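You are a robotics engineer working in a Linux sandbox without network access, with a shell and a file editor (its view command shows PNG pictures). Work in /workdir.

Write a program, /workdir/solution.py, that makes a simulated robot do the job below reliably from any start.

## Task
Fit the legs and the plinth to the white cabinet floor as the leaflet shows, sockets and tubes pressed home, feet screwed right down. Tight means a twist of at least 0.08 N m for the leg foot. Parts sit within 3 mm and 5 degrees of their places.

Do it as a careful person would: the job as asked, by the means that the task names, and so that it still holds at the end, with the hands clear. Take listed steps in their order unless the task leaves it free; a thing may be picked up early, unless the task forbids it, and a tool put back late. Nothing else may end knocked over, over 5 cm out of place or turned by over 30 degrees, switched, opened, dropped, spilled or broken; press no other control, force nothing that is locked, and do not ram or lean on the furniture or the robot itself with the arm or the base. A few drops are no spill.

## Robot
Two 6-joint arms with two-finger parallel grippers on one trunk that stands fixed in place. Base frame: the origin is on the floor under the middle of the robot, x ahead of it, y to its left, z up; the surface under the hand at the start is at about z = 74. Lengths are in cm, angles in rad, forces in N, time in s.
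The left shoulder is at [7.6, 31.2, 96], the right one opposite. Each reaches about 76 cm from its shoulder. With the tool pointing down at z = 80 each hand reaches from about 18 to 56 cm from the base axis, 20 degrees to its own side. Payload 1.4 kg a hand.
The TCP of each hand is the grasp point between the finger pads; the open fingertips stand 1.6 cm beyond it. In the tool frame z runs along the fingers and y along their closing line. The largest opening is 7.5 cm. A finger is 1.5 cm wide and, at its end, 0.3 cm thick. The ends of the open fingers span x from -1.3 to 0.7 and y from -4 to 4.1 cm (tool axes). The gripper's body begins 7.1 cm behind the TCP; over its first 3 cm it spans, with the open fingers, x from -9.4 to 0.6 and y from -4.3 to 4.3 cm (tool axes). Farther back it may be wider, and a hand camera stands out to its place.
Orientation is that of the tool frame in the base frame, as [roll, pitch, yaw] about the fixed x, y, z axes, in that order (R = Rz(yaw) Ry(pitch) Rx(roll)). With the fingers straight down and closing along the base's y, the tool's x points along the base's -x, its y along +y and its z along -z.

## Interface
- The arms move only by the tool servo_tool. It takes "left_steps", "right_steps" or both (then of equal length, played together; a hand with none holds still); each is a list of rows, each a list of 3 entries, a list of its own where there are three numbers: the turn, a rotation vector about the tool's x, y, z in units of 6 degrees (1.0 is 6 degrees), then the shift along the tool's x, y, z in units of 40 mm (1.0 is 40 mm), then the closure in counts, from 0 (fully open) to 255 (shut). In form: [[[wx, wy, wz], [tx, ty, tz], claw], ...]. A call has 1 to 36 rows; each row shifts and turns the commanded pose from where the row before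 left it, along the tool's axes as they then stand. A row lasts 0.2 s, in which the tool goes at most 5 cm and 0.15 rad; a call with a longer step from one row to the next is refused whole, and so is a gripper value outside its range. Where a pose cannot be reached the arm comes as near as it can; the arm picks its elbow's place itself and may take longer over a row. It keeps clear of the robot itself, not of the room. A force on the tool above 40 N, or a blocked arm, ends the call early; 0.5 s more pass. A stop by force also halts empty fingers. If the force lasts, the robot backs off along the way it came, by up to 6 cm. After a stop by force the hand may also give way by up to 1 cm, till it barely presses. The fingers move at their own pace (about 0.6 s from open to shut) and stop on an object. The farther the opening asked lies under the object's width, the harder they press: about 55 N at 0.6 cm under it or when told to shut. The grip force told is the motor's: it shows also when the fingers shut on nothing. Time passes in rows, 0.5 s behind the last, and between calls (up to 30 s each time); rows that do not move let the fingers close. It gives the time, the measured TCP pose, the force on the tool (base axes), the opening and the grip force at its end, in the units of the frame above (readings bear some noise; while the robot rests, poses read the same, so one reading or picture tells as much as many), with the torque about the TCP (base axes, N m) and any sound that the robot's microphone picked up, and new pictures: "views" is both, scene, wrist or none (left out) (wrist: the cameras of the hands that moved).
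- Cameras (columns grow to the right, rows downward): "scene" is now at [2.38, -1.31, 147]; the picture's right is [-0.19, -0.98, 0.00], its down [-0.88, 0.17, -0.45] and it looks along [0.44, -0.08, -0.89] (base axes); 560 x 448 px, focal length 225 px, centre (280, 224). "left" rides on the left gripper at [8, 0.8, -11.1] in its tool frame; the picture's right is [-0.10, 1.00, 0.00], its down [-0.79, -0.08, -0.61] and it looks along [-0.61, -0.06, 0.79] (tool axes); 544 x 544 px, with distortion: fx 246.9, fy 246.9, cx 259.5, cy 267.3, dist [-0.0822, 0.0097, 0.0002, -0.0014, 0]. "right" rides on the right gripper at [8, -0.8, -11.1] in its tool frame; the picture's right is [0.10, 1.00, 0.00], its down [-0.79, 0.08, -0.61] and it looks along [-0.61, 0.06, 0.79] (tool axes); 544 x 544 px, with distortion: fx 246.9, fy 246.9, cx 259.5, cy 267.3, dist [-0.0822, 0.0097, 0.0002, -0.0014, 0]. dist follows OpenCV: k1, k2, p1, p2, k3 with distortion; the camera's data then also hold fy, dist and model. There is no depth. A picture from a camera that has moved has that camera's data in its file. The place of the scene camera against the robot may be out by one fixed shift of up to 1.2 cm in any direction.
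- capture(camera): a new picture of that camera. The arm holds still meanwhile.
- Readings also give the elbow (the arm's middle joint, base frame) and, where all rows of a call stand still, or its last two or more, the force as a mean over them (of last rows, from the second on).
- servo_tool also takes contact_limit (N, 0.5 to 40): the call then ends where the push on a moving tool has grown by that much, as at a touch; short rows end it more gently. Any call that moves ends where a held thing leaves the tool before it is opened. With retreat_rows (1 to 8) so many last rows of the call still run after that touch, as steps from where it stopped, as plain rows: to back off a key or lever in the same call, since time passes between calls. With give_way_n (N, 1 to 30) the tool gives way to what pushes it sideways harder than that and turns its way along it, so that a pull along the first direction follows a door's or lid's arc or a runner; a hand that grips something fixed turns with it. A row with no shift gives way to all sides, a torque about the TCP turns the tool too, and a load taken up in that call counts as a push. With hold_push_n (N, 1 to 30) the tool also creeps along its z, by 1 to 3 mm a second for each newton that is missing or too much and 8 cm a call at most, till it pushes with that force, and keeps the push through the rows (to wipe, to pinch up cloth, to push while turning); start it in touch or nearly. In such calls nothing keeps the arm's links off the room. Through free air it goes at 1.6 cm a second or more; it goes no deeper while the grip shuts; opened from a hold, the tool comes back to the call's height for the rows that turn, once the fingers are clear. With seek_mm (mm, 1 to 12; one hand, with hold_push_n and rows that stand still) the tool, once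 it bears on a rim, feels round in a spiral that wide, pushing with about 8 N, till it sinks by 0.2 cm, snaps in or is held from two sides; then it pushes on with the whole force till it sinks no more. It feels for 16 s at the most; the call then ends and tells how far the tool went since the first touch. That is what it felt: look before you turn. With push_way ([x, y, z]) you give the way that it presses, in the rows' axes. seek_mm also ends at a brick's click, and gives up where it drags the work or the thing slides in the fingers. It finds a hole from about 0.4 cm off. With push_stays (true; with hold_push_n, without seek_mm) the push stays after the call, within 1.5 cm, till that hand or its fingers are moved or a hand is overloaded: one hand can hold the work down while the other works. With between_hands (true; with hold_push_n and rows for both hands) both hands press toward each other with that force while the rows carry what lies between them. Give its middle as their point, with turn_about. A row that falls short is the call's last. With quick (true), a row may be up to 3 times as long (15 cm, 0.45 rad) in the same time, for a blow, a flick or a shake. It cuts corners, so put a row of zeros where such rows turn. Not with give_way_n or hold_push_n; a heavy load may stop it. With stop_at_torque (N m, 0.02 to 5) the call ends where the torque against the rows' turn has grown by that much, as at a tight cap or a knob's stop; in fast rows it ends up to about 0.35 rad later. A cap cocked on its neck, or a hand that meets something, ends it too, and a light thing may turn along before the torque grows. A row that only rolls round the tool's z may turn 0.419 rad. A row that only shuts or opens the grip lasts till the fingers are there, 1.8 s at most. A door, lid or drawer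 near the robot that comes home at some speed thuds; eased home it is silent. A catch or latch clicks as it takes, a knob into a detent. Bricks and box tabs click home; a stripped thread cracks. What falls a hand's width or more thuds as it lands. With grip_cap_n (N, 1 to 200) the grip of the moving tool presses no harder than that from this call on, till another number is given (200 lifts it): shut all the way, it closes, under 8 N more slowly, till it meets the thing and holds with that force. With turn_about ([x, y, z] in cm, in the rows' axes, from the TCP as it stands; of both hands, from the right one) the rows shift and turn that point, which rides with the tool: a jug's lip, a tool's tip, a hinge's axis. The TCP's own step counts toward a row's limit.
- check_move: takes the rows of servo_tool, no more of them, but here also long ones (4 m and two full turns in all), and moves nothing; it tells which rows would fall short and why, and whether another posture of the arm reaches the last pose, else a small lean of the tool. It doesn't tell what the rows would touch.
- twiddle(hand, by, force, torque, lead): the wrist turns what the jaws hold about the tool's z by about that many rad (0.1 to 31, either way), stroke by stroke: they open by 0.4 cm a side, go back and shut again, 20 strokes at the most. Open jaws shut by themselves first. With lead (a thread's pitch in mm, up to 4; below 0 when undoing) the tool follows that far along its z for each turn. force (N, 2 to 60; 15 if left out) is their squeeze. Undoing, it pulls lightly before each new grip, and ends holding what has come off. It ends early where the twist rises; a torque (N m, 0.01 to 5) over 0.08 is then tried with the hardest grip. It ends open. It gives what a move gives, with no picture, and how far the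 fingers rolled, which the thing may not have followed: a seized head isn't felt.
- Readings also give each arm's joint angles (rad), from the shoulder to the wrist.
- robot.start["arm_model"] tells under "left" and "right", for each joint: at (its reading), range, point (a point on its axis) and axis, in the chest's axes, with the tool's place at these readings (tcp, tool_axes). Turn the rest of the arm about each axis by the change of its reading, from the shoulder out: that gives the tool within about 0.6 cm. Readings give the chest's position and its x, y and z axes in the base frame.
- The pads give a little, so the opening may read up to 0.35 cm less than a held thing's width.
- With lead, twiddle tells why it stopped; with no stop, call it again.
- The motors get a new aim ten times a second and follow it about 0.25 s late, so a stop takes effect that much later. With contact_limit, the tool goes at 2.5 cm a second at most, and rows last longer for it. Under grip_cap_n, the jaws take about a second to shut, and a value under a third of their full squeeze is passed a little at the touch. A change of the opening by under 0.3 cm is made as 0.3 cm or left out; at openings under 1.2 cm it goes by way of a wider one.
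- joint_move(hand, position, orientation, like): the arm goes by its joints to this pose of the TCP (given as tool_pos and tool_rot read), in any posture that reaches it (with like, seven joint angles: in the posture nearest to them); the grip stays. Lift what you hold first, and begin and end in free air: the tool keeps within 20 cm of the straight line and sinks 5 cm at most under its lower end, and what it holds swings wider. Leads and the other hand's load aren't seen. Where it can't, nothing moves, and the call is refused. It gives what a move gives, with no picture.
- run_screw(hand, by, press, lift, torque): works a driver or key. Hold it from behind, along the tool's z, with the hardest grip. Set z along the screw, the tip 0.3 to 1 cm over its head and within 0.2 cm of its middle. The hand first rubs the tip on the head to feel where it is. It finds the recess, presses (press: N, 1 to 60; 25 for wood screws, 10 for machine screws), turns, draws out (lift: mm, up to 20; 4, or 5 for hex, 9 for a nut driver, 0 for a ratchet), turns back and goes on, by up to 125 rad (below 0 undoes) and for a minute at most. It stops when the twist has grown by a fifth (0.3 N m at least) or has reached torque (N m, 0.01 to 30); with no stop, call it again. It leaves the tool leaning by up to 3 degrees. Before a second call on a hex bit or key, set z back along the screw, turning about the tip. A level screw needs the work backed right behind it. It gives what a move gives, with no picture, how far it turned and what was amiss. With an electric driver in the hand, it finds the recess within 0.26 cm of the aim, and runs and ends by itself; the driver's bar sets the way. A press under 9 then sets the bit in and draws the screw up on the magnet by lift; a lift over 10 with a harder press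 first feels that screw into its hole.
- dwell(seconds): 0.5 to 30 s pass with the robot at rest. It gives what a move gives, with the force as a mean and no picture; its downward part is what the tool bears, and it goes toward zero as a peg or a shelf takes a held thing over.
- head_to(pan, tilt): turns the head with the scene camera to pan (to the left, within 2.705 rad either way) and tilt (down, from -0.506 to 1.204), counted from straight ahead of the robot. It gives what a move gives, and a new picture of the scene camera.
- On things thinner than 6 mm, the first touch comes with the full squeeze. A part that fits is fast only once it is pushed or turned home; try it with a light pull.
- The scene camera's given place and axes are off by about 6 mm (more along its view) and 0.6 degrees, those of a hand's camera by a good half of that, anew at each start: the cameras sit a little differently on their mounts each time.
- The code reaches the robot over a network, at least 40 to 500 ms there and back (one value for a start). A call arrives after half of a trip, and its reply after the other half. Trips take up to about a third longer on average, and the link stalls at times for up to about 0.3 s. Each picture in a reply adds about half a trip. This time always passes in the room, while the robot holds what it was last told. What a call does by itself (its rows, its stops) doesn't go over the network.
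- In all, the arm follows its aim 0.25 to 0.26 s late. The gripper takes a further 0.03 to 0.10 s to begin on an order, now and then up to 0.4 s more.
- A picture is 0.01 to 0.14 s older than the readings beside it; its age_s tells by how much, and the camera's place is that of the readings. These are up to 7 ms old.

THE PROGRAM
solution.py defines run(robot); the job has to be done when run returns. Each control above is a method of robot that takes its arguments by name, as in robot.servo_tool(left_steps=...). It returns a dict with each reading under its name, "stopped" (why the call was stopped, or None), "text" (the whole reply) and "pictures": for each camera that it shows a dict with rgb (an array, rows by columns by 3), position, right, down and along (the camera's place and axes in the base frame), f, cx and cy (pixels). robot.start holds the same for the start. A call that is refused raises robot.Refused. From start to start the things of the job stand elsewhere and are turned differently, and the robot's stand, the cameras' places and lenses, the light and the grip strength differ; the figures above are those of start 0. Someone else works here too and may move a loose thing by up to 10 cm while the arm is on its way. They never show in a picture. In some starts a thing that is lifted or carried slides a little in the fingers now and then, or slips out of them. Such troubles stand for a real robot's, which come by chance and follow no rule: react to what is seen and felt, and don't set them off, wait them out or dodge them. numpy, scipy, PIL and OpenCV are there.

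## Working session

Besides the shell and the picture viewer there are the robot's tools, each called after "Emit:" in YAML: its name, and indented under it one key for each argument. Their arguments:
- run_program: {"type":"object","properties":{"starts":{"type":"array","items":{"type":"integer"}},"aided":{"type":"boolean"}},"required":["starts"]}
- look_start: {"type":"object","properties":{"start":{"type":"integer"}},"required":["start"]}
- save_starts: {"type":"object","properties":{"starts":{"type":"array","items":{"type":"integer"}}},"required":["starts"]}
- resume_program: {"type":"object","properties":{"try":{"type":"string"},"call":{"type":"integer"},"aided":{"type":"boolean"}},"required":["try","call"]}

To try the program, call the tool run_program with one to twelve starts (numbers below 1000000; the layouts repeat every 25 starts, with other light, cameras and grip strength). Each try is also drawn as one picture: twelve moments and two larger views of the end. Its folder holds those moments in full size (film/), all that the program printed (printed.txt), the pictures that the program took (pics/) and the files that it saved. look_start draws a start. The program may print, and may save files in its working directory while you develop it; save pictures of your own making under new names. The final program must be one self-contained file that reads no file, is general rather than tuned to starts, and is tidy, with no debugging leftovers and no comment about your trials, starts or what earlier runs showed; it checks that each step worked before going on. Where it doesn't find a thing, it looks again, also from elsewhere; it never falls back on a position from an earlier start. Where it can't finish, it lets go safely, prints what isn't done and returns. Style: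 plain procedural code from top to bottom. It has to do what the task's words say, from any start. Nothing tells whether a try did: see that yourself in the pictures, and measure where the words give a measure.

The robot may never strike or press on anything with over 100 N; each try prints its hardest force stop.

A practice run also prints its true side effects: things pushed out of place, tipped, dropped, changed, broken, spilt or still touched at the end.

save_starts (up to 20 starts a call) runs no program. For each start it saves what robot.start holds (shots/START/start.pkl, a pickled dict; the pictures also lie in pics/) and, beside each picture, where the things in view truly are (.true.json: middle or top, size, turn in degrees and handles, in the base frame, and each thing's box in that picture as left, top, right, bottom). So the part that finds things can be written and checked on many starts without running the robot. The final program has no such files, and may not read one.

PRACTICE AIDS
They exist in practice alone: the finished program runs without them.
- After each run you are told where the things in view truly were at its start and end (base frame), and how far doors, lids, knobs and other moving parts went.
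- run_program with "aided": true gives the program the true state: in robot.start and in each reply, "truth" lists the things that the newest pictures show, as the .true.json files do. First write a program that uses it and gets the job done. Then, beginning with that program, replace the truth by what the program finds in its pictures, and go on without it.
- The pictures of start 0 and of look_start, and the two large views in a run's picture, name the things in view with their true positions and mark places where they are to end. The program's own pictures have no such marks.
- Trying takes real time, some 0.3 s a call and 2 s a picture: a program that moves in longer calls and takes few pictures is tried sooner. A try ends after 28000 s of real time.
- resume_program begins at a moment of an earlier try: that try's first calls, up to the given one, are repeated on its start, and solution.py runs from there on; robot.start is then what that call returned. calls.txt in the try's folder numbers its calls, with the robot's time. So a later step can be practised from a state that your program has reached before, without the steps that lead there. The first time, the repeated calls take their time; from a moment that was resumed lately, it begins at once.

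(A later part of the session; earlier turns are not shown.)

View /workdir/runs/044_start113/film.png

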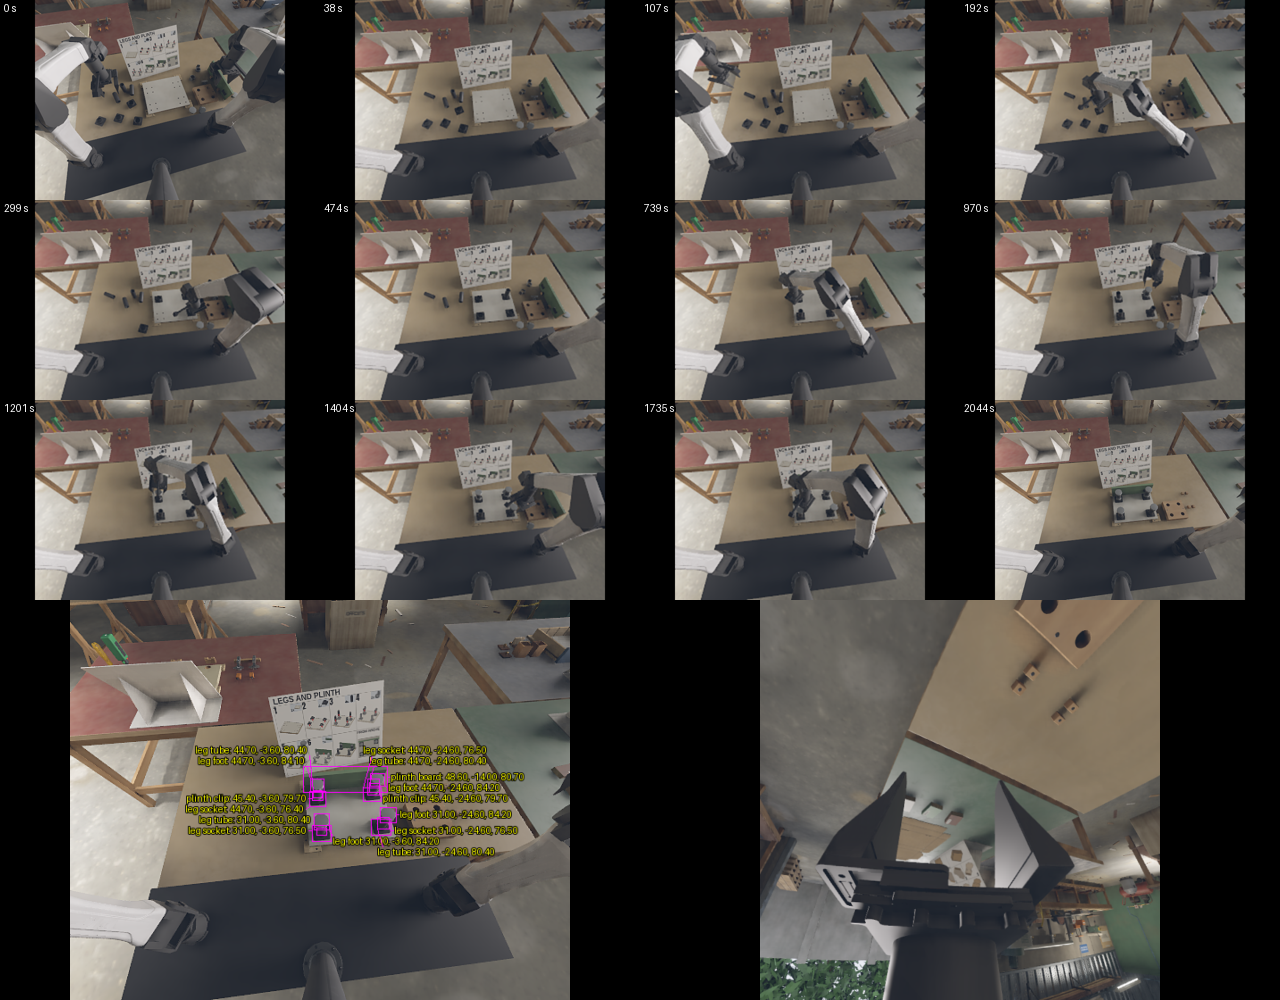

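```bash
cd /workdir; ls runs/044_start113 | head; cp solution.py solution_044.py
```

```text
calls.txt
film
film.png
pics
printed.txt
solution.py
```

```bash
cd /workdir
cat src/a_head.py src/b_arm.py | grep -v "#D$"
```

```text
"""Fit four legs and the plinth to the cabinet floor, in the order of the leaflet.

Lengths are in cm, angles in rad, forces in N. Poses are 4 x 4 matrices in the work
frame: its origin is on the table under the middle of the cabinet floor, x points to
the plinth's side and z up.
"""
import re
from itertools import product
from types import SimpleNamespace

import cv2
import numpy as np
from numpy.lib.stride_tricks import sliding_window_view
from numpy.linalg import inv, norm
from scipy.spatial.transform import Rotation

DEG = np.pi / 180
X, Y, Z = np.eye(3)


class Record(SimpleNamespace):
    """Named values; a record equals only itself."""
    __eq__, __ne__, __hash__ = object.__eq__, object.__ne__, object.__hash__


job = Record()


class Setback(Exception):
    """A step did not work out; look again and start it anew."""


# ---------------------------------------------------------------- geometry

def unit(v):
    return v / np.maximum(norm(v, axis=-1, keepdims=True), 1e-9)


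def shift(v):
    v = np.asarray(v, float)
    T = np.zeros(v.shape[:-1] + (4, 4)) + np.eye(4)
    T[..., :3, 3] = v
    return T


def turn(axis, angle=1.0):
    w = np.asarray(axis, float) * np.asarray(angle, float)[..., None]
    T = shift(w * 0)
    T[..., :3, :3] = Rotation.from_rotvec(w.reshape(-1, 3)).as_matrix().reshape(w.shape + (3,))
    return T


def frame(x, y, z, origin):
    T = shift(origin)
    u, _, vt = np.linalg.svd(np.stack([x, y, z], -1))
    T[..., :3, :3] = u @ vt
    return T


def apply(T, points):
    return points @ np.swapaxes(T[..., :3, :3], -1, -2) + T[..., None, :3, 3]


def spot(T, point=(0, 0, 0)):
    return T[..., :3, :3] @ np.asarray(point, float) + T[..., :3, 3]


def nudged(T, step):
    """T shifted by step[:3] and turned about its own origin by step[3:], in outer axes."""
    moved = turn(step[..., 3:]) @ T
    moved[..., :3, 3] = T[..., :3, 3] + step[..., :3]
    return moved


def step_to(A, B):
    """The step that nudges A onto B."""
    return np.r_[spot(B) - spot(A), Rotation.from_matrix(B[:3, :3] @ A[:3, :3].T).as_rotvec()]


def lean(T):
    return np.arccos(np.clip(T[..., 2, 2], -1, 1))


def jacobian(function, x, h=1e-4):
    y = function(x)
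    return y, np.stack([(function(x + d) - y) / h for d in np.eye(len(x)) * h], -1)


# ---------------------------------------------------------------- the arm's model

LINKS = np.array([[2, 0, 0], [0, 0, 26.4], [24.5, 0, 6], [7.4, 0, 0], [0, 0, 0], [16.63, 0, -4.4]])
AXES = np.array([Z, Y, Y, Y, Z, X])
FLANGE = turn(Y, 90 * DEG)
DOWN = turn(Y, 180 * DEG)
LOWEST = np.array([-2.0, -1.5, -1.24, -1.52, -1.5, -2.04])
HIGHEST = np.array([2.0, 2.04, 1.46, 1.52, 1.5, 2.04])
STIFFNESS = np.array([80, 80, 80, 10, 10, 10])                 # N m / rad
FRICTION = np.array([6, 8, 8, 18, 17, 14]) * 1e-3              # lag of a moving joint, rad
LOAD_FRICTION = np.array([2, 2, 2, 8, 8, 8]) * 1e-3            # and its growth, rad / N m
DAMPING = np.array([0.05, 0.05, 0.05, 0.15, 0.12, 0.1])        # s
RUN_UP = np.array([15, 12, 12, 25, 25, 25]) * 1e-3             # travel that takes up a joint's play, rad
MOST_LEAD = 0.33                                               # of a command over its joint, rad
STRETCHED = -0.85                                              # the elbow, beyond which the arm is clumsy
MASSES = np.array([0, 1.47, 0.98, 0.47, 0.4, 0.7])
ROW_TIME = 0.2

# What is learnt anew in each job: joint zeros, pose of the shoulder, pose of the camera on
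# its mount, and the flex (per N m) and backlash of the joints.
ERROR_MEAN = np.r_[np.zeros(10), -0.9, np.zeros(7), 0, .04, .04, .35, .3, 0, .19, .09, 0, .03, .12, .06] * DEG
ERROR_SPREAD = np.r_[np.array([.5, .5, .5, 3, 3, 3]) * DEG, 2, 2, 1, np.array([.3, .4, 1]) * DEG, .25, .25, .25,
                     np.array([.3, .3, .3, .01, .01, .02, .1, .1, .01, .04, .04, .04, .04, .04, .04]) * DEG]
ERROR_DRIFT = np.r_[np.zeros(6), 0.02, 0.02, 0.005, np.zeros(21)]


def joint_frames(q):
    """The frames of the six joints and of the tool, from the shoulder."""
    frames, T = [], np.eye(4)
    turns = turn(AXES, q)
    for j in range(6):
        frames.append(T @ turns[..., j, :, :])
        T = frames[-1] @ shift(LINKS[j])
    return np.stack(frames + [T @ FLANGE], -3)


def joint_angles(T):
    """Joint angles for tool poses given from the shoulder; nan where out of reach."""
    wrist = spot(T, [-4.4, 0, -16.63])
    swing = np.arctan2(wrist[..., 1], wrist[..., 0])
    M = turn(Z, -swing) @ T @ FLANGE.T
    pitch = np.arctan2(-M[..., 2, 0], M[..., 0, 0])
    out = norm(wrist[..., :2], axis=-1) - 2 - 7.4 * np.cos(pitch)
    up = wrist[..., 2] + 7.4 * np.sin(pitch)
    upper, fore = norm(LINKS[1]), norm(LINKS[2])
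    cosine = (out ** 2 + up ** 2 - upper ** 2 - fore ** 2) / (2 * upper * fore)
    bend = np.arccos(np.where(abs(cosine) <= 1, cosine, np.nan))
    shoulder = np.arctan2(out, up) - np.arctan2(fore * np.sin(bend), upper + fore * np.cos(bend))
    elbow = bend - np.arctan2(LINKS[2, 0], LINKS[2, 2])
    return np.stack([swing, shoulder, elbow, pitch - shoulder - elbow,
                     np.arcsin(np.clip(M[..., 1, 0], -1, 1)),
                     np.arctan2(-M[..., 1, 2], M[..., 1, 1])], -1)


def joint_rates(q, point=(0, 0, 0)):
    """How a point of the tool shifts, and the tool turns, with each joint (6 x 6)."""
    frames = joint_frames(q)
    axes = np.einsum("jab,jb->ja", frames[:6, :3, :3], AXES)
    return np.c_[np.cross(axes, spot(frames[6], point) - spot(frames[:6])), axes].T


def weight_torque(q):
    frames = joint_frames(q)
    origins = spot(frames)
    middles = (origins[:6] + origins[1:]) / 2
    middles[4:] = origins[4] + np.outer([2, 8], frames[6, :3, 2])
    axes = np.einsum("jab,jb->ja", frames[:6, :3, :3], AXES)
    levers = np.array([MASSES[j:] @ (middles[j:] - origins[j]) for j in range(6)])
    return np.sum(np.cross(levers, -0.0981 * Z) * axes, 1)


def shoulder_pose(arm, errors=None):
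    return nudged(arm.shoulder, (arm.errors if errors is None else errors)[6:12])


def tool_pose(arm, q=None):
    return shoulder_pose(arm) @ joint_frames(arm.q if q is None else q)[..., 6, :, :]


def posture(arm, T, margin=0.05):
    """The arm's true joint angles for tool poses; nan where it can't take them."""
    q = joint_angles(inv(shoulder_pose(arm)) @ T)
    motor = q - arm.errors[:6]
    within = np.all((motor > LOWEST + margin) & (motor < HIGHEST - margin), -1)
    return np.where(within[..., None], q, np.nan)


def true_angles(arm, errors):
    torque = weight_torque(arm.motor) - arm.effort
    drag = 0.35 * arm.way + 0.65 * np.tanh((arm.command - arm.motor) / 0.005)
    return arm.motor + errors[:6] + errors[18:24] * torque - errors[24:] * drag


def camera_pose(arm, errors):
    tool = shoulder_pose(arm, errors) @ joint_frames(true_angles(arm, errors))[6]
    return tool @ nudged(arm.mount, errors[12:18])


def read_pose(reply, hand):
    T = shift(reply[hand + "_tool_pos"])
    T[:3, :3] = Rotation.from_euler("xyz", reply[hand + "_tool_rot"]).as_matrix()
    return T


def given_camera(picture):
    return frame(picture["right"], picture["down"], picture["along"], picture["position"])


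def read_arm(arm, reply):
    """Take over a reply's readings; the tool's pose is told more finely than the joints."""
    a = reply[arm.name + "_joint angles"]
    motor = np.array([-arm.side * a[0], a[1], a[3] - np.pi / 2, a[4],
                      arm.side * (a[5] - np.pi / 2), -arm.side * a[6]])
    weights = np.array([100, 100, 100, 2000, 2000, 2000])
    miss = step_to(joint_frames(motor)[6], inv(arm.root) @ read_pose(reply, arm.name)) * weights
    rates = joint_rates(motor) * weights[:, None]
    motor += np.linalg.solve(rates.T @ rates + 1e6 * np.eye(6), rates.T @ miss)
    if arm.motor is not None:
        arm.way = np.clip(arm.way + (motor - arm.motor) / 0.0025, -1, 1)
    arm.motor = motor
    arm.q = true_angles(arm, arm.errors)
    arm.opening = reply[arm.name + "_gripper_width"]
    arm.reply = reply


def make_arm(name, side):
    start = job.robot.start
    arm = Record(
        name=name, side=side, root=shift([6, 30 * side, 96]), shoulder=shift([6, 30 * side, 96]),
        mount=inv(read_pose(start, name)) @ given_camera(start["pictures"][name]),
        errors=ERROR_MEAN.copy(), doubt=np.diag(ERROR_SPREAD ** 2), lag=np.zeros((2, 6)),
        motor=None, command=0, way=np.zeros(6), effort=np.zeros(6), thrust=0, claw=0,
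        load=None, grip=None, width=0, shunned=[])
    read_arm(arm, start)
    arm.command = arm.motor.copy()
    arm.q = true_angles(arm, arm.errors)
    return arm
```

Emit:
run_program:
  starts: [120,121,122,123,124,125,126,127,128,129]

```text
start 120: the program ran to its end; ended at 1940 s after 741 calls; force stops 0; side effects: none; picture: runs/045_start120/film.png
truly, at the start (base frame, cm): plinth clip middle [30.2, -39.3, 75.7], turned -160.0 degrees; plinth clip middle [68.4, -26.4, 75.7], turned -1.0 degrees; plinth board middle [49.0, -50.6, 78.9], turned -180.0 degrees; leg socket middle [36.2, 20.0, 75.6], turned -90.0 degrees; leg tube middle [59.4, 12.0, 75.6], turned -33.0 degrees; leg foot middle [56.9, -33.3, 75.7], turned -72.0 degrees; leg socket middle [34.4, 30.8, 75.6], turned 87.0 degrees; leg tube middle [68.4, 13.0, 75.6], turned 59.0 degrees; leg foot middle [35.9, -28.6, 75.8], turned 113.0 degrees; leg socket middle [47.0, 14.9, 75.6], turned -82.0 degrees; leg tube middle [73.1, 24.1, 75.6], turned 140.0 degrees; leg foot middle [66.8, -41.8, 75.7], turned -145.0 degrees; leg socket middle [56.2, 24.4, 75.6], turned -54.0 degrees; leg tube middle [60.7, 33.4, 75.6], turned 173.0 degrees; leg foot middle [41.3, -61.7, 75.7], turned -23.0 degrees
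truly, at the end (base frame, cm): plinth clip middle [55.3, -19.5, 79.7], turned -91.0 degrees; plinth clip middle [55.4, 1.5, 79.7], turned -91.0 degrees; plinth board middle [58.5, -9.0, 80.7], turned -91.0 degrees; leg socket middle [54.6, -19.5, 76.4], turned -90.0 degrees; leg tube middle [54.7, 1.5, 80.4], turned -150.0 degrees; leg foot middle [54.7, 1.5, 84.1], turned -30.0 degrees; leg socket middle [40.9, -19.5, 76.5], turned 0.0 degrees; leg tube middle [41.0, 1.5, 80.4], turned -104.0 degrees; leg foot middle [40.9, -19.5, 84.2], turned 104.0 degrees; leg socket middle [41.0, 1.5, 76.5], turned -90.0 degrees; leg tube middle [40.9, -19.5, 80.4], turned -75.0 degrees; leg foot middle [41.0, 1.5, 84.2], turned -140.0 degrees; leg socket middle [54.7, 1.5, 76.5], turned 0.0 degrees; leg tube middle [54.6, -19.5, 80.4], turned 128.0 degrees; leg foot middle [54.6, -19.5, 84.1], turned -15.0 degrees
Setback with plinth board 1: a move was stopped in row 6 (right hand): the held thing left the tool; the commanded pose is now the measured one
All parts are fitted.

start 121: the program ran to its end; ended at 2103 s after 780 calls; force stops 0; side effects: none; picture: runs/045_start121/film.png
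truly, at the start (base frame, cm): plinth clip middle [40.9, -64.7, 75.7], turned -18.0 degrees; plinth clip middle [50.9, -42.6, 75.7], turned -106.0 degrees; plinth board middle [44.0, -55.6, 78.9], turned -180.0 degrees; leg socket middle [31.3, 15.5, 75.6], turned -114.0 degrees; leg tube middle [55.6, 8.5, 75.6], turned 148.0 degrees; leg foot middle [65.2, -46.8, 75.7], turned 177.0 degrees; leg socket middle [28.9, 25.9, 75.6], turned -164.0 degrees; leg tube middle [68.3, 11.6, 75.6], turned 155.0 degrees; leg foot middle [40.7, -32.9, 75.7], turned -42.0 degrees; leg socket middle [44.8, 8.5, 75.6], turned -130.0 degrees; leg tube middle [56.0, 25.3, 75.6], turned 2.0 degrees; leg foot middle [26.0, -38.6, 75.7], turned -54.0 degrees; leg socket middle [46.3, 19.0, 75.6], turned 103.0 degrees; leg tube middle [51.3, 34.8, 75.6], turned -170.0 degrees; leg foot middle [54.9, -34.3, 75.7], turned 5.0 degrees
truly, at the end (base frame, cm): plinth clip middle [50.3, -3.6, 79.7], turned -90.0 degrees; plinth clip middle [50.3, -24.6, 79.7], turned -90.0 degrees; plinth board middle [53.5, -14.1, 80.7], turned -90.0 degrees; leg socket middle [49.6, -24.6, 76.5], turned 180.0 degrees; leg tube middle [35.9, -24.6, 80.4], turned -97.0 degrees; leg foot middle [49.6, -3.6, 84.1], turned 173.0 degrees; leg socket middle [35.9, -24.6, 76.5], turned 180.0 degrees; leg tube middle [35.9, -3.6, 80.4], turned -57.0 degrees; leg foot middle [36.0, -24.6, 84.2], turned -60.0 degrees; leg socket middle [49.6, -3.6, 76.4], turned -90.0 degrees; leg tube middle [49.6, -24.6, 80.4], turned -103.0 degrees; leg foot middle [36.0, -3.6, 84.2], turned -50.0 degrees; leg socket middle [35.9, -3.6, 76.5], turned 90.0 degrees; leg tube middle [49.6, -3.6, 80.4], turned -171.0 degrees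; leg foot middle [49.6, -24.7, 84.2], turned 24.0 degrees
All parts are fitted.

start 122: the program ran to its end; ended at 1715 s after 614 calls; force stops 0; side effects: none; picture: runs/045_start122/film.png
truly, at the start (base frame, cm): plinth clip middle [57.5, -34.3, 75.7], turned 15.0 degrees; plinth clip middle [58.5, -15.8, 75.7], turned -173.0 degrees; plinth board middle [39.0, -55.6, 78.9], turned -180.0 degrees; leg socket middle [25.9, 13.8, 75.6], turned -156.0 degrees; leg tube middle [62.3, 0.9, 75.6], turned 161.0 degrees; leg foot middle [40.3, -39.2, 75.7], turned -75.0 degrees; leg socket middle [25.1, 26.4, 75.6], turned -143.0 degrees; leg tube middle [48.0, 9.8, 75.6], turned 54.0 degrees; leg socket middle [35.7, 10.3, 75.6], turned -63.0 degrees; leg tube middle [49.8, 20.9, 75.6], turned -56.0 degrees; leg foot middle [21.7, -31.4, 75.7], turned -67.0 degrees; leg socket middle [35.3, 24.7, 75.6], turned -79.0 degrees; leg tube middle [45.6, 32.4, 75.6], turned 24.0 degrees; leg foot middle [27.6, -46.4, 76.5], turned -90.0 degrees; cabinet floor middle [39.5, -14.0, 74.9], turned -90.0 degrees
truly, at the end (base frame, cm): plinth clip middle [45.2, -24.6, 79.7], turned -90.0 degrees; plinth clip middle [45.3, -3.5, 79.7], turned -89.0 degrees; plinth board middle [48.4, -14.0, 80.7], turned -90.0 degrees; leg socket middle [31.0, -24.5, 76.5], turned 0.0 degrees; leg tube middle [31.0, -3.5, 80.4], turned -111.0 degrees; leg foot middle [31.0, -3.5, 84.2], turned -87.0 degrees; leg socket middle [31.0, -3.5, 76.5], turned 180.0 degrees; leg tube middle [44.7, -24.6, 80.4], turned -108.0 degrees; leg foot middle [44.7, -24.6, 84.2], turned -135.0 degrees; leg socket middle [44.7, -24.5, 76.5], turned -90.0 degrees; leg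 tube middle [44.7, -3.5, 80.4], turned -149.0 degrees; leg foot middle [44.7, -3.5, 84.1], turned -73.0 degrees; leg socket middle [44.7, -3.5, 76.4], turned 90.0 degrees; leg tube middle [31.0, -24.5, 80.4], turned -116.0 degrees; leg foot middle [31.0, -24.5, 84.2], turned -90.0 degrees
All parts are fitted.

start 123: the program ran to its end; ended at 1893 s after 640 calls; force stops 0; side effects: none; picture: runs/045_start123/film.png
truly, at the start (base frame, cm): plinth clip middle [62.6, -10.6, 75.7], turned 144.0 degrees; plinth clip middle [49.1, -36.8, 75.7], turned 20.0 degrees; plinth board middle [44.0, -55.6, 78.9], turned -180.0 degrees; leg socket middle [35.9, 10.0, 75.6], turned 161.0 degrees; leg tube middle [63.3, 3.1, 75.6], turned -87.0 degrees; leg foot middle [25.9, -30.5, 75.7], turned 110.0 degrees; leg socket middle [31.3, 19.2, 75.6], turned -92.0 degrees; leg tube middle [61.1, 14.7, 75.6], turned 129.0 degrees; leg foot middle [59.7, -43.0, 75.7], turned -97.0 degrees; leg socket middle [46.0, 9.9, 75.6], turned 69.0 degrees; leg tube middle [48.7, 22.7, 75.6], turned -56.0 degrees; leg foot middle [56.4, -35.8, 75.7], turned -97.0 degrees; leg socket middle [40.4, 24.4, 75.6], turned 178.0 degrees; leg tube middle [71.2, 22.0, 75.6], turned 147.0 degrees; leg foot middle [45.7, -67.1, 75.7], turned -159.0 degrees; cabinet floor middle [44.5, -14.0, 74.9], turned -90.0 degrees
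truly, at the end (base frame, cm): plinth clip middle [50.4, -3.5, 79.7], turned -90.0 degrees; plinth clip middle [50.4, -24.5, 79.7], turned -90.0 degrees; plinth board middle [53.5, -13.9, 80.7], turned -90.0 degrees; leg socket middle [49.6, -24.5, 76.4], turned 90.0 degrees; leg tube middle [36.0, -3.5, 80.4], turned -162.0 degrees; leg foot middle [35.9, -24.5, 84.2], turned 106.0 degrees; leg socket middle [35.9, -24.5, 76.5], turned -90.0 degrees; leg tube middle [49.7, -3.5, 80.4], turned -170.0 degrees; leg foot middle [36.0, -3.5, 84.2], turned -105.0 degrees; leg socket middle [49.7, -3.5, 76.4], turned 90.0 degrees; leg tube middle [49.6, -24.5, 80.4], turned 144.0 degrees; leg foot middle [49.6, -24.5, 84.1], turned 122.0 degrees; leg socket middle [36.0, -3.5, 76.5], turned 180.0 degrees; leg tube middle [35.9, -24.5, 80.4], turned -101.0 degrees; leg foot middle [49.7, -3.5, 84.1], turned -110.0 degrees
All parts are fitted.

start 124: the program ran to its end; ended at 1881 s after 683 calls; force stops 0; side effects: none; picture: runs/045_start124/film.png
truly, at the start (base frame, cm): plinth clip middle [64.5, -57.3, 75.7], turned 53.0 degrees; plinth clip middle [57.3, -39.1, 75.7], turned 151.0 degrees; plinth board middle [49.0, -50.6, 78.9], turned -180.0 degrees; leg socket middle [36.4, 13.4, 75.6], turned 77.0 degrees; leg tube middle [61.2, 14.9, 75.6], turned -97.0 degrees; leg foot middle [49.0, -28.2, 75.7], turned 142.0 degrees; leg socket middle [34.7, 23.0, 75.6], turned 139.0 degrees; leg tube middle [52.1, 23.6, 75.6], turned 93.0 degrees; leg foot middle [58.0, -31.0, 75.7], turned -171.0 degrees; leg socket middle [46.3, 11.5, 75.6], turned 84.0 degrees; leg tube middle [62.9, 29.4, 75.6], turned 173.0 degrees; leg foot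 middle [31.3, -13.1, 75.7], turned -92.0 degrees; leg socket middle [45.4, 25.2, 75.6], turned -97.0 degrees; leg tube middle [48.2, 34.1, 75.6], turned 31.0 degrees; leg foot middle [42.1, -60.2, 75.7], turned 4.0 degrees; cabinet floor middle [49.5, -9.0, 74.9], turned -90.0 degrees
truly, at the end (base frame, cm): plinth clip middle [55.3, 1.5, 79.7], turned -91.0 degrees; plinth clip middle [55.2, -19.5, 79.7], turned -91.0 degrees; plinth board middle [58.4, -8.9, 80.7], turned -91.0 degrees; leg socket middle [54.6, -19.5, 76.4], turned 0.0 degrees; leg tube middle [40.9, -19.5, 80.4], turned 100.0 degrees; leg foot middle [40.9, 1.5, 84.2], turned 15.0 degrees; leg socket middle [41.0, 1.5, 76.5], turned 90.0 degrees; leg tube middle [54.6, -19.5, 80.4], turned 144.0 degrees; leg foot middle [54.6, -19.5, 84.1], turned -167.0 degrees; leg socket middle [54.7, 1.5, 76.4], turned 0.0 degrees; leg tube middle [41.0, 1.5, 80.4], turned -166.0 degrees; leg foot middle [54.7, 1.5, 84.1], turned -110.0 degrees; leg socket middle [40.9, -19.5, 76.5], turned 180.0 degrees; leg tube middle [54.7, 1.5, 80.4], turned -149.0 degrees; leg foot middle [40.9, -19.5, 84.2], turned 33.0 degrees
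All parts are fitted.

start 125: the program ran to its end; ended at 1898 s after 670 calls; force stops 0; side effects: none; picture: runs/045_start125/film.png
truly, at the start (base frame, cm): plinth clip middle [67.3, -37.7, 75.7], turned -117.0 degrees; plinth clip middle [34.7, -61.4, 75.7], turned -113.0 degrees; plinth board middle [49.0, -55.6, 78.9], turned -180.0 degrees; leg socket middle [41.7, 8.3, 75.6], turned 178.0 degrees; leg tube middle [70.8, 8.7, 75.6], turned 13.0 degrees; leg foot middle [72.2, -48.5, 75.7], turned 37.0 degrees; leg socket middle [34.6, 26.9, 75.6], turned 19.0 degrees; leg tube middle [67.5, 18.6, 75.6], turned -112.0 degrees; leg foot middle [56.1, -46.9, 75.7], turned 102.0 degrees; leg socket middle [51.9, 7.0, 75.6], turned -13.0 degrees; leg tube middle [55.0, 23.0, 75.6], turned -106.0 degrees; leg foot middle [29.0, -32.9, 75.7], turned -47.0 degrees; leg socket middle [44.9, 24.3, 75.6], turned 9.0 degrees; leg tube middle [54.9, 40.8, 75.6], turned 173.0 degrees; leg foot middle [56.0, -35.0, 75.7], turned 52.0 degrees
truly, at the end (base frame, cm): plinth clip middle [55.3, -24.5, 79.7], turned -90.0 degrees; plinth clip middle [55.4, -3.5, 79.7], turned -90.0 degrees; plinth board middle [58.6, -14.1, 80.7], turned -90.0 degrees; leg socket middle [54.6, -24.5, 76.4], turned -90.0 degrees; leg tube middle [40.9, -24.5, 80.4], turned -95.0 degrees; leg foot middle [41.0, -3.5, 84.2], turned 46.0 degrees; leg socket middle [40.9, -24.5, 76.5], turned 0.0 degrees; leg tube middle [41.0, -3.5, 80.4], turned -66.0 degrees; leg foot middle [40.9, -24.5, 84.2], turned 90.0 degrees; leg socket middle [54.7, -3.5, 76.5], turned 0.0 degrees; leg tube middle [54.7, -3.5, 80.4], turned 167.0 degrees; leg foot middle [54.6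, -24.5, 84.1], turned -164.0 degrees; leg socket middle [41.0, -3.5, 76.5], turned 0.0 degrees; leg tube middle [54.6, -24.5, 80.4], turned -114.0 degrees; leg foot middle [54.6, -3.5, 84.2], turned 62.0 degrees
Setback with leg tube 3: the leg tube does not sit on its seat
All parts are fitted.

start 126: the program ran to its end; ended at 1943 s after 712 calls; force stops 0; side effects: none; picture: runs/045_start126/film.png
truly, at the start (base frame, cm): plinth clip middle [26.3, -24.5, 75.7], turned 168.0 degrees; plinth clip middle [62.9, -19.6, 75.7], turned 139.0 degrees; plinth board middle [44.0, -40.6, 78.9], turned -180.0 degrees; leg socket middle [34.1, 27.4, 75.6], turned -88.0 degrees; leg tube middle [57.1, 24.6, 75.6], turned 61.0 degrees; leg foot middle [52.3, -27.6, 75.7], turned 95.0 degrees; leg socket middle [33.7, 36.8, 75.6], turned -104.0 degrees; leg tube middle [59.0, 29.6, 75.6], turned 27.0 degrees; leg foot middle [43.5, -51.1, 75.7], turned -95.0 degrees; leg socket middle [45.2, 22.4, 75.6], turned 109.0 degrees; leg tube middle [50.8, 38.2, 75.6], turned 94.0 degrees; leg foot middle [27.0, -14.1, 75.7], turned 9.0 degrees; leg socket middle [42.7, 35.8, 75.6], turned 163.0 degrees; leg tube middle [59.5, 41.7, 75.6], turned 76.0 degrees; leg foot middle [46.3, -26.0, 75.7], turned -154.0 degrees; cabinet floor middle [44.5, 1.0, 74.9], turned -90.0 degrees
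truly, at the end (base frame, cm): plinth clip middle [50.4, 11.5, 79.7], turned -90.0 degrees; plinth clip middle [50.4, -9.5, 79.7], turned -90.0 degrees; plinth board middle [53.5, 1.2, 80.7], turned -90.0 degrees; leg socket middle [35.9, 11.5, 76.5], turned -90.0 degrees; leg tube middle [35.9, -9.5, 80.4], turned -153.0 degrees; leg foot middle [49.6, -9.5, 84.1], turned 21.0 degrees; leg socket middle [49.6, 11.5, 76.4], turned 90.0 degrees; leg tube middle [49.6, -9.5, 80.4], turned 86.0 degrees; leg foot middle [49.6, 11.5, 84.1], turned -37.0 degrees; leg socket middle [49.6, -9.5, 76.4], turned 0.0 degrees; leg tube middle [49.6, 11.5, 80.4], turned -135.0 degrees; leg foot middle [35.9, -9.5, 84.2], turned -3.0 degrees; leg socket middle [35.9, -9.5, 76.5], turned 90.0 degrees; leg tube middle [35.9, 11.5, 80.4], turned -133.0 degrees; leg foot middle [35.9, 11.5, 84.2], turned -165.0 degrees; white swatch middle [32.0, -91.0, 74.9], turned -86.0 degrees
All parts are fitted.

start 127: the program ran to its end; ended at 2068 s after 712 calls; force stops 0; side effects: none; picture: runs/045_start127/film.png
truly, at the start (base frame, cm): plinth clip middle [68.7, -12.0, 75.7], turned -175.0 degrees; plinth clip middle [66.3, -35.9, 75.7], turned -105.0 degrees; plinth board middle [49.0, -45.6, 78.9], turned -180.0 degrees; leg socket middle [34.6, 23.5, 75.6], turned -11.0 degrees; leg tube middle [53.9, 21.8, 75.6], turned 87.0 degrees; leg foot middle [49.1, -53.1, 75.7], turned 129.0 degrees; leg socket middle [46.4, 38.5, 75.6], turned 142.0 degrees; leg tube middle [66.4, 23.5, 75.6], turned 41.0 degrees; leg foot middle [56.6, -26.5, 75.7], turned -152.0 degrees; leg socket middle [46.9, 16.3, 75.6], turned -14.0 degrees; leg tube middle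 [60.6, 32.2, 75.6], turned 134.0 degrees; leg foot middle [28.9, -33.8, 75.7], turned 60.0 degrees; leg socket middle [43.3, 28.1, 75.6], turned 3.0 degrees; leg tube middle [65.5, 46.1, 75.6], turned 40.0 degrees; leg foot middle [53.3, -39.3, 75.7], turned -98.0 degrees; cabinet floor middle [49.5, -4.0, 74.9], turned -90.0 degrees
truly, at the end (base frame, cm): plinth clip middle [55.3, 6.6, 79.8], turned -90.0 degrees; plinth clip middle [55.4, -14.5, 79.7], turned -90.0 degrees; plinth board middle [58.5, -4.0, 80.7], turned -90.0 degrees; leg socket middle [54.6, -14.5, 76.4], turned 0.0 degrees; leg tube middle [54.6, -14.5, 80.4], turned -175.0 degrees; leg foot middle [54.6, 6.7, 84.2], turned 150.0 degrees; leg socket middle [40.9, -14.5, 76.5], turned 0.0 degrees; leg tube middle [40.9, -14.5, 80.4], turned -165.0 degrees; leg foot middle [40.9, 6.5, 84.2], turned -110.0 degrees; leg socket middle [54.7, 6.5, 76.5], turned 0.0 degrees; leg tube middle [41.0, 6.5, 80.4], turned 171.0 degrees; leg foot middle [40.9, -14.5, 84.2], turned 48.0 degrees; leg socket middle [41.0, 6.5, 76.5], turned 0.0 degrees; leg tube middle [54.6, 6.6, 80.5], turned 86.0 degrees; leg foot middle [54.6, -14.5, 84.1], turned 89.0 degrees
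Setback with leg tube 2: a move was stopped in row 7 (left hand): the held thing left the tool; the commanded pose is now the measured one
All parts are fitted.

start 128: the program ran to its end; ended at 2073 s after 695 calls; force stops 0; side effects: none; picture: runs/045_start128/film.png
truly, at the start (base frame, cm): plinth clip middle [54.0, -37.7, 75.7], turned 24.0 degrees; plinth clip middle [61.5, -47.1, 75.7], turned -69.0 degrees; plinth board middle [44.0, -55.6, 78.9], turned -180.0 degrees; leg socket middle [30.3, 10.0, 75.6], turned 58.0 degrees; leg tube middle [62.8, 10.0, 75.6], turned 45.0 degrees; leg foot middle [48.5, -47.2, 75.7], turned -168.0 degrees; leg socket middle [30.4, 19.7, 75.6], turned -94.0 degrees; leg tube middle [54.0, 9.6, 75.6], turned -73.0 degrees; leg foot middle [26.7, -41.8, 75.7], turned -33.0 degrees; leg socket middle [45.6, 13.5, 75.6], turned 176.0 degrees; leg tube middle [57.0, 19.7, 75.6], turned 150.0 degrees; leg foot middle [26.9, -35.1, 75.7], turned 170.0 degrees; leg socket middle [41.1, 24.2, 75.6], turned 96.0 degrees; leg tube middle [43.7, 35.2, 75.6], turned -57.0 degrees; cabinet floor middle [44.5, -14.0, 74.9], turned -90.0 degrees
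truly, at the end (base frame, cm): plinth clip middle [50.3, -24.5, 79.7], turned -90.0 degrees; plinth clip middle [50.4, -3.5, 79.7], turned -90.0 degrees; plinth board middle [53.6, -14.0, 80.7], turned -90.0 degrees; leg socket middle [49.6, -24.5, 76.5], turned 0.0 degrees; leg tube middle [36.0, -3.5, 80.4], turned -161.0 degrees; leg foot middle [49.6, -24.5, 84.2], turned -90.0 degrees; leg socket middle [35.9, -24.5, 76.5], turned -90.0 degrees; leg tube middle [49.7, -3.5, 80.4], turned -150.0 degrees; leg foot middle [36.0, -3.5, 84.2], turned -165.0 degrees; leg socket middle [49.7, -3.5, 76.5], turned 90.0 degrees; leg tube middle [35.9, -24.5, 80.4], turned -93.0 degrees; leg foot middle [35.9, -24.5, 84.2], turned 166.0 degrees; leg socket middle [36.0, -3.5, 76.5], turned 90.0 degrees; leg tube middle [49.6, -24.5, 80.4], turned 135.0 degrees; leg foot middle [49.7, -3.5, 84.2], turned -46.0 degrees
Setback with leg tube 1: the leg tube has not gone home
Setback with leg tube 3: the leg tube does not sit on its seat
All parts are fitted.

start 129: the program ran to its end; ended at 1950 s after 688 calls; force stops 0; side effects: none; picture: runs/045_start129/film.png
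truly, at the start (base frame, cm): plinth clip middle [58.4, -33.7, 75.7], turned -179.0 degrees; plinth clip middle [53.5, -40.9, 75.7], turned -110.0 degrees; plinth board middle [44.0, -50.6, 78.9], turned -180.0 degrees; leg socket middle [26.6, 5.3, 75.6], turned -78.0 degrees; leg tube middle [60.2, 15.3, 75.6], turned 3.0 degrees; leg foot middle [63.5, -25.7, 75.7], turned 74.0 degrees; leg socket middle [34.0, 19.3, 75.6], turned 22.0 degrees; leg tube middle [53.1, 21.6, 78.2], turned -94.0 degrees; leg foot middle [46.3, -36.4, 75.7], turned -96.0 degrees; leg socket middle [50.2, 13.3, 75.6], turned 157.0 degrees; leg tube middle [53.9, 27.2, 78.2], turned -81.0 degrees; leg foot middle [24.2, -41.9, 75.7], turned 171.0 degrees; leg socket middle [44.7, 22.3, 75.6], turned -95.0 degrees; leg tube middle [39.3, 29.5, 78.2], turned -53.0 degrees; leg foot middle [44.0, -57.2, 75.7], turned 93.0 degrees
truly, at the end (base frame, cm): plinth clip middle [50.2, 1.5, 79.8], turned -90.0 degrees; plinth clip middle [50.2, -19.5, 79.7], turned -90.0 degrees; plinth board middle [53.3, -9.1, 80.7], turned -90.0 degrees; leg socket middle [49.6, -19.5, 76.5], turned -90.0 degrees; leg tube middle [35.9, 1.5, 80.4], turned -151.0 degrees; leg foot middle [49.5, 1.5, 84.2], turned 92.0 degrees; leg socket middle [35.9, -19.5, 76.5], turned -90.0 degrees; leg tube middle [35.9, -19.5, 80.4], turned -142.0 degrees; leg foot middle [35.9, 1.5, 84.2], turned -105.0 degrees; leg socket middle [49.6, 1.5, 76.5], turned 0.0 degrees; leg tube middle [49.6, 1.5, 80.5], turned -138.0 degrees; leg foot middle [35.9, -19.5, 84.2], turned -177.0 degrees; leg socket middle [35.9, 1.5, 76.5], turned -90.0 degrees; leg tube middle [49.6, -19.5, 80.4], turned -76.0 degrees; leg foot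 middle [49.6, -19.5, 84.1], turned -169.0 degrees
Setback with leg socket 3: the leg socket is not where it was
Setback with plinth board 1: the plinth does not hang in its place
All parts are fitted.
```

```bash
cd /workdir
grep -h "heard:" runs/03[2-9]_*/log.txt runs/04*/log.txt | sed 's/.*heard: //' | sort | uniq -c; grep -n "heard: .*pop" runs/0[34]*/log.txt | cut -c1-120; head -3 runs/045_start127/calls.txt; ls runs/045_start127/pics | wc -l; ls runs/045_start127/pics | tail -4
```

```text
      1 pop
runs/032_start17/log.txt:129: 400 1296       heard: pop
1 3.6 s servo_tool
2 6.7 s servo_tool
3 7.9 s head_to
330
773_left.json
773_left.png
775_left.json
775_left.png
```

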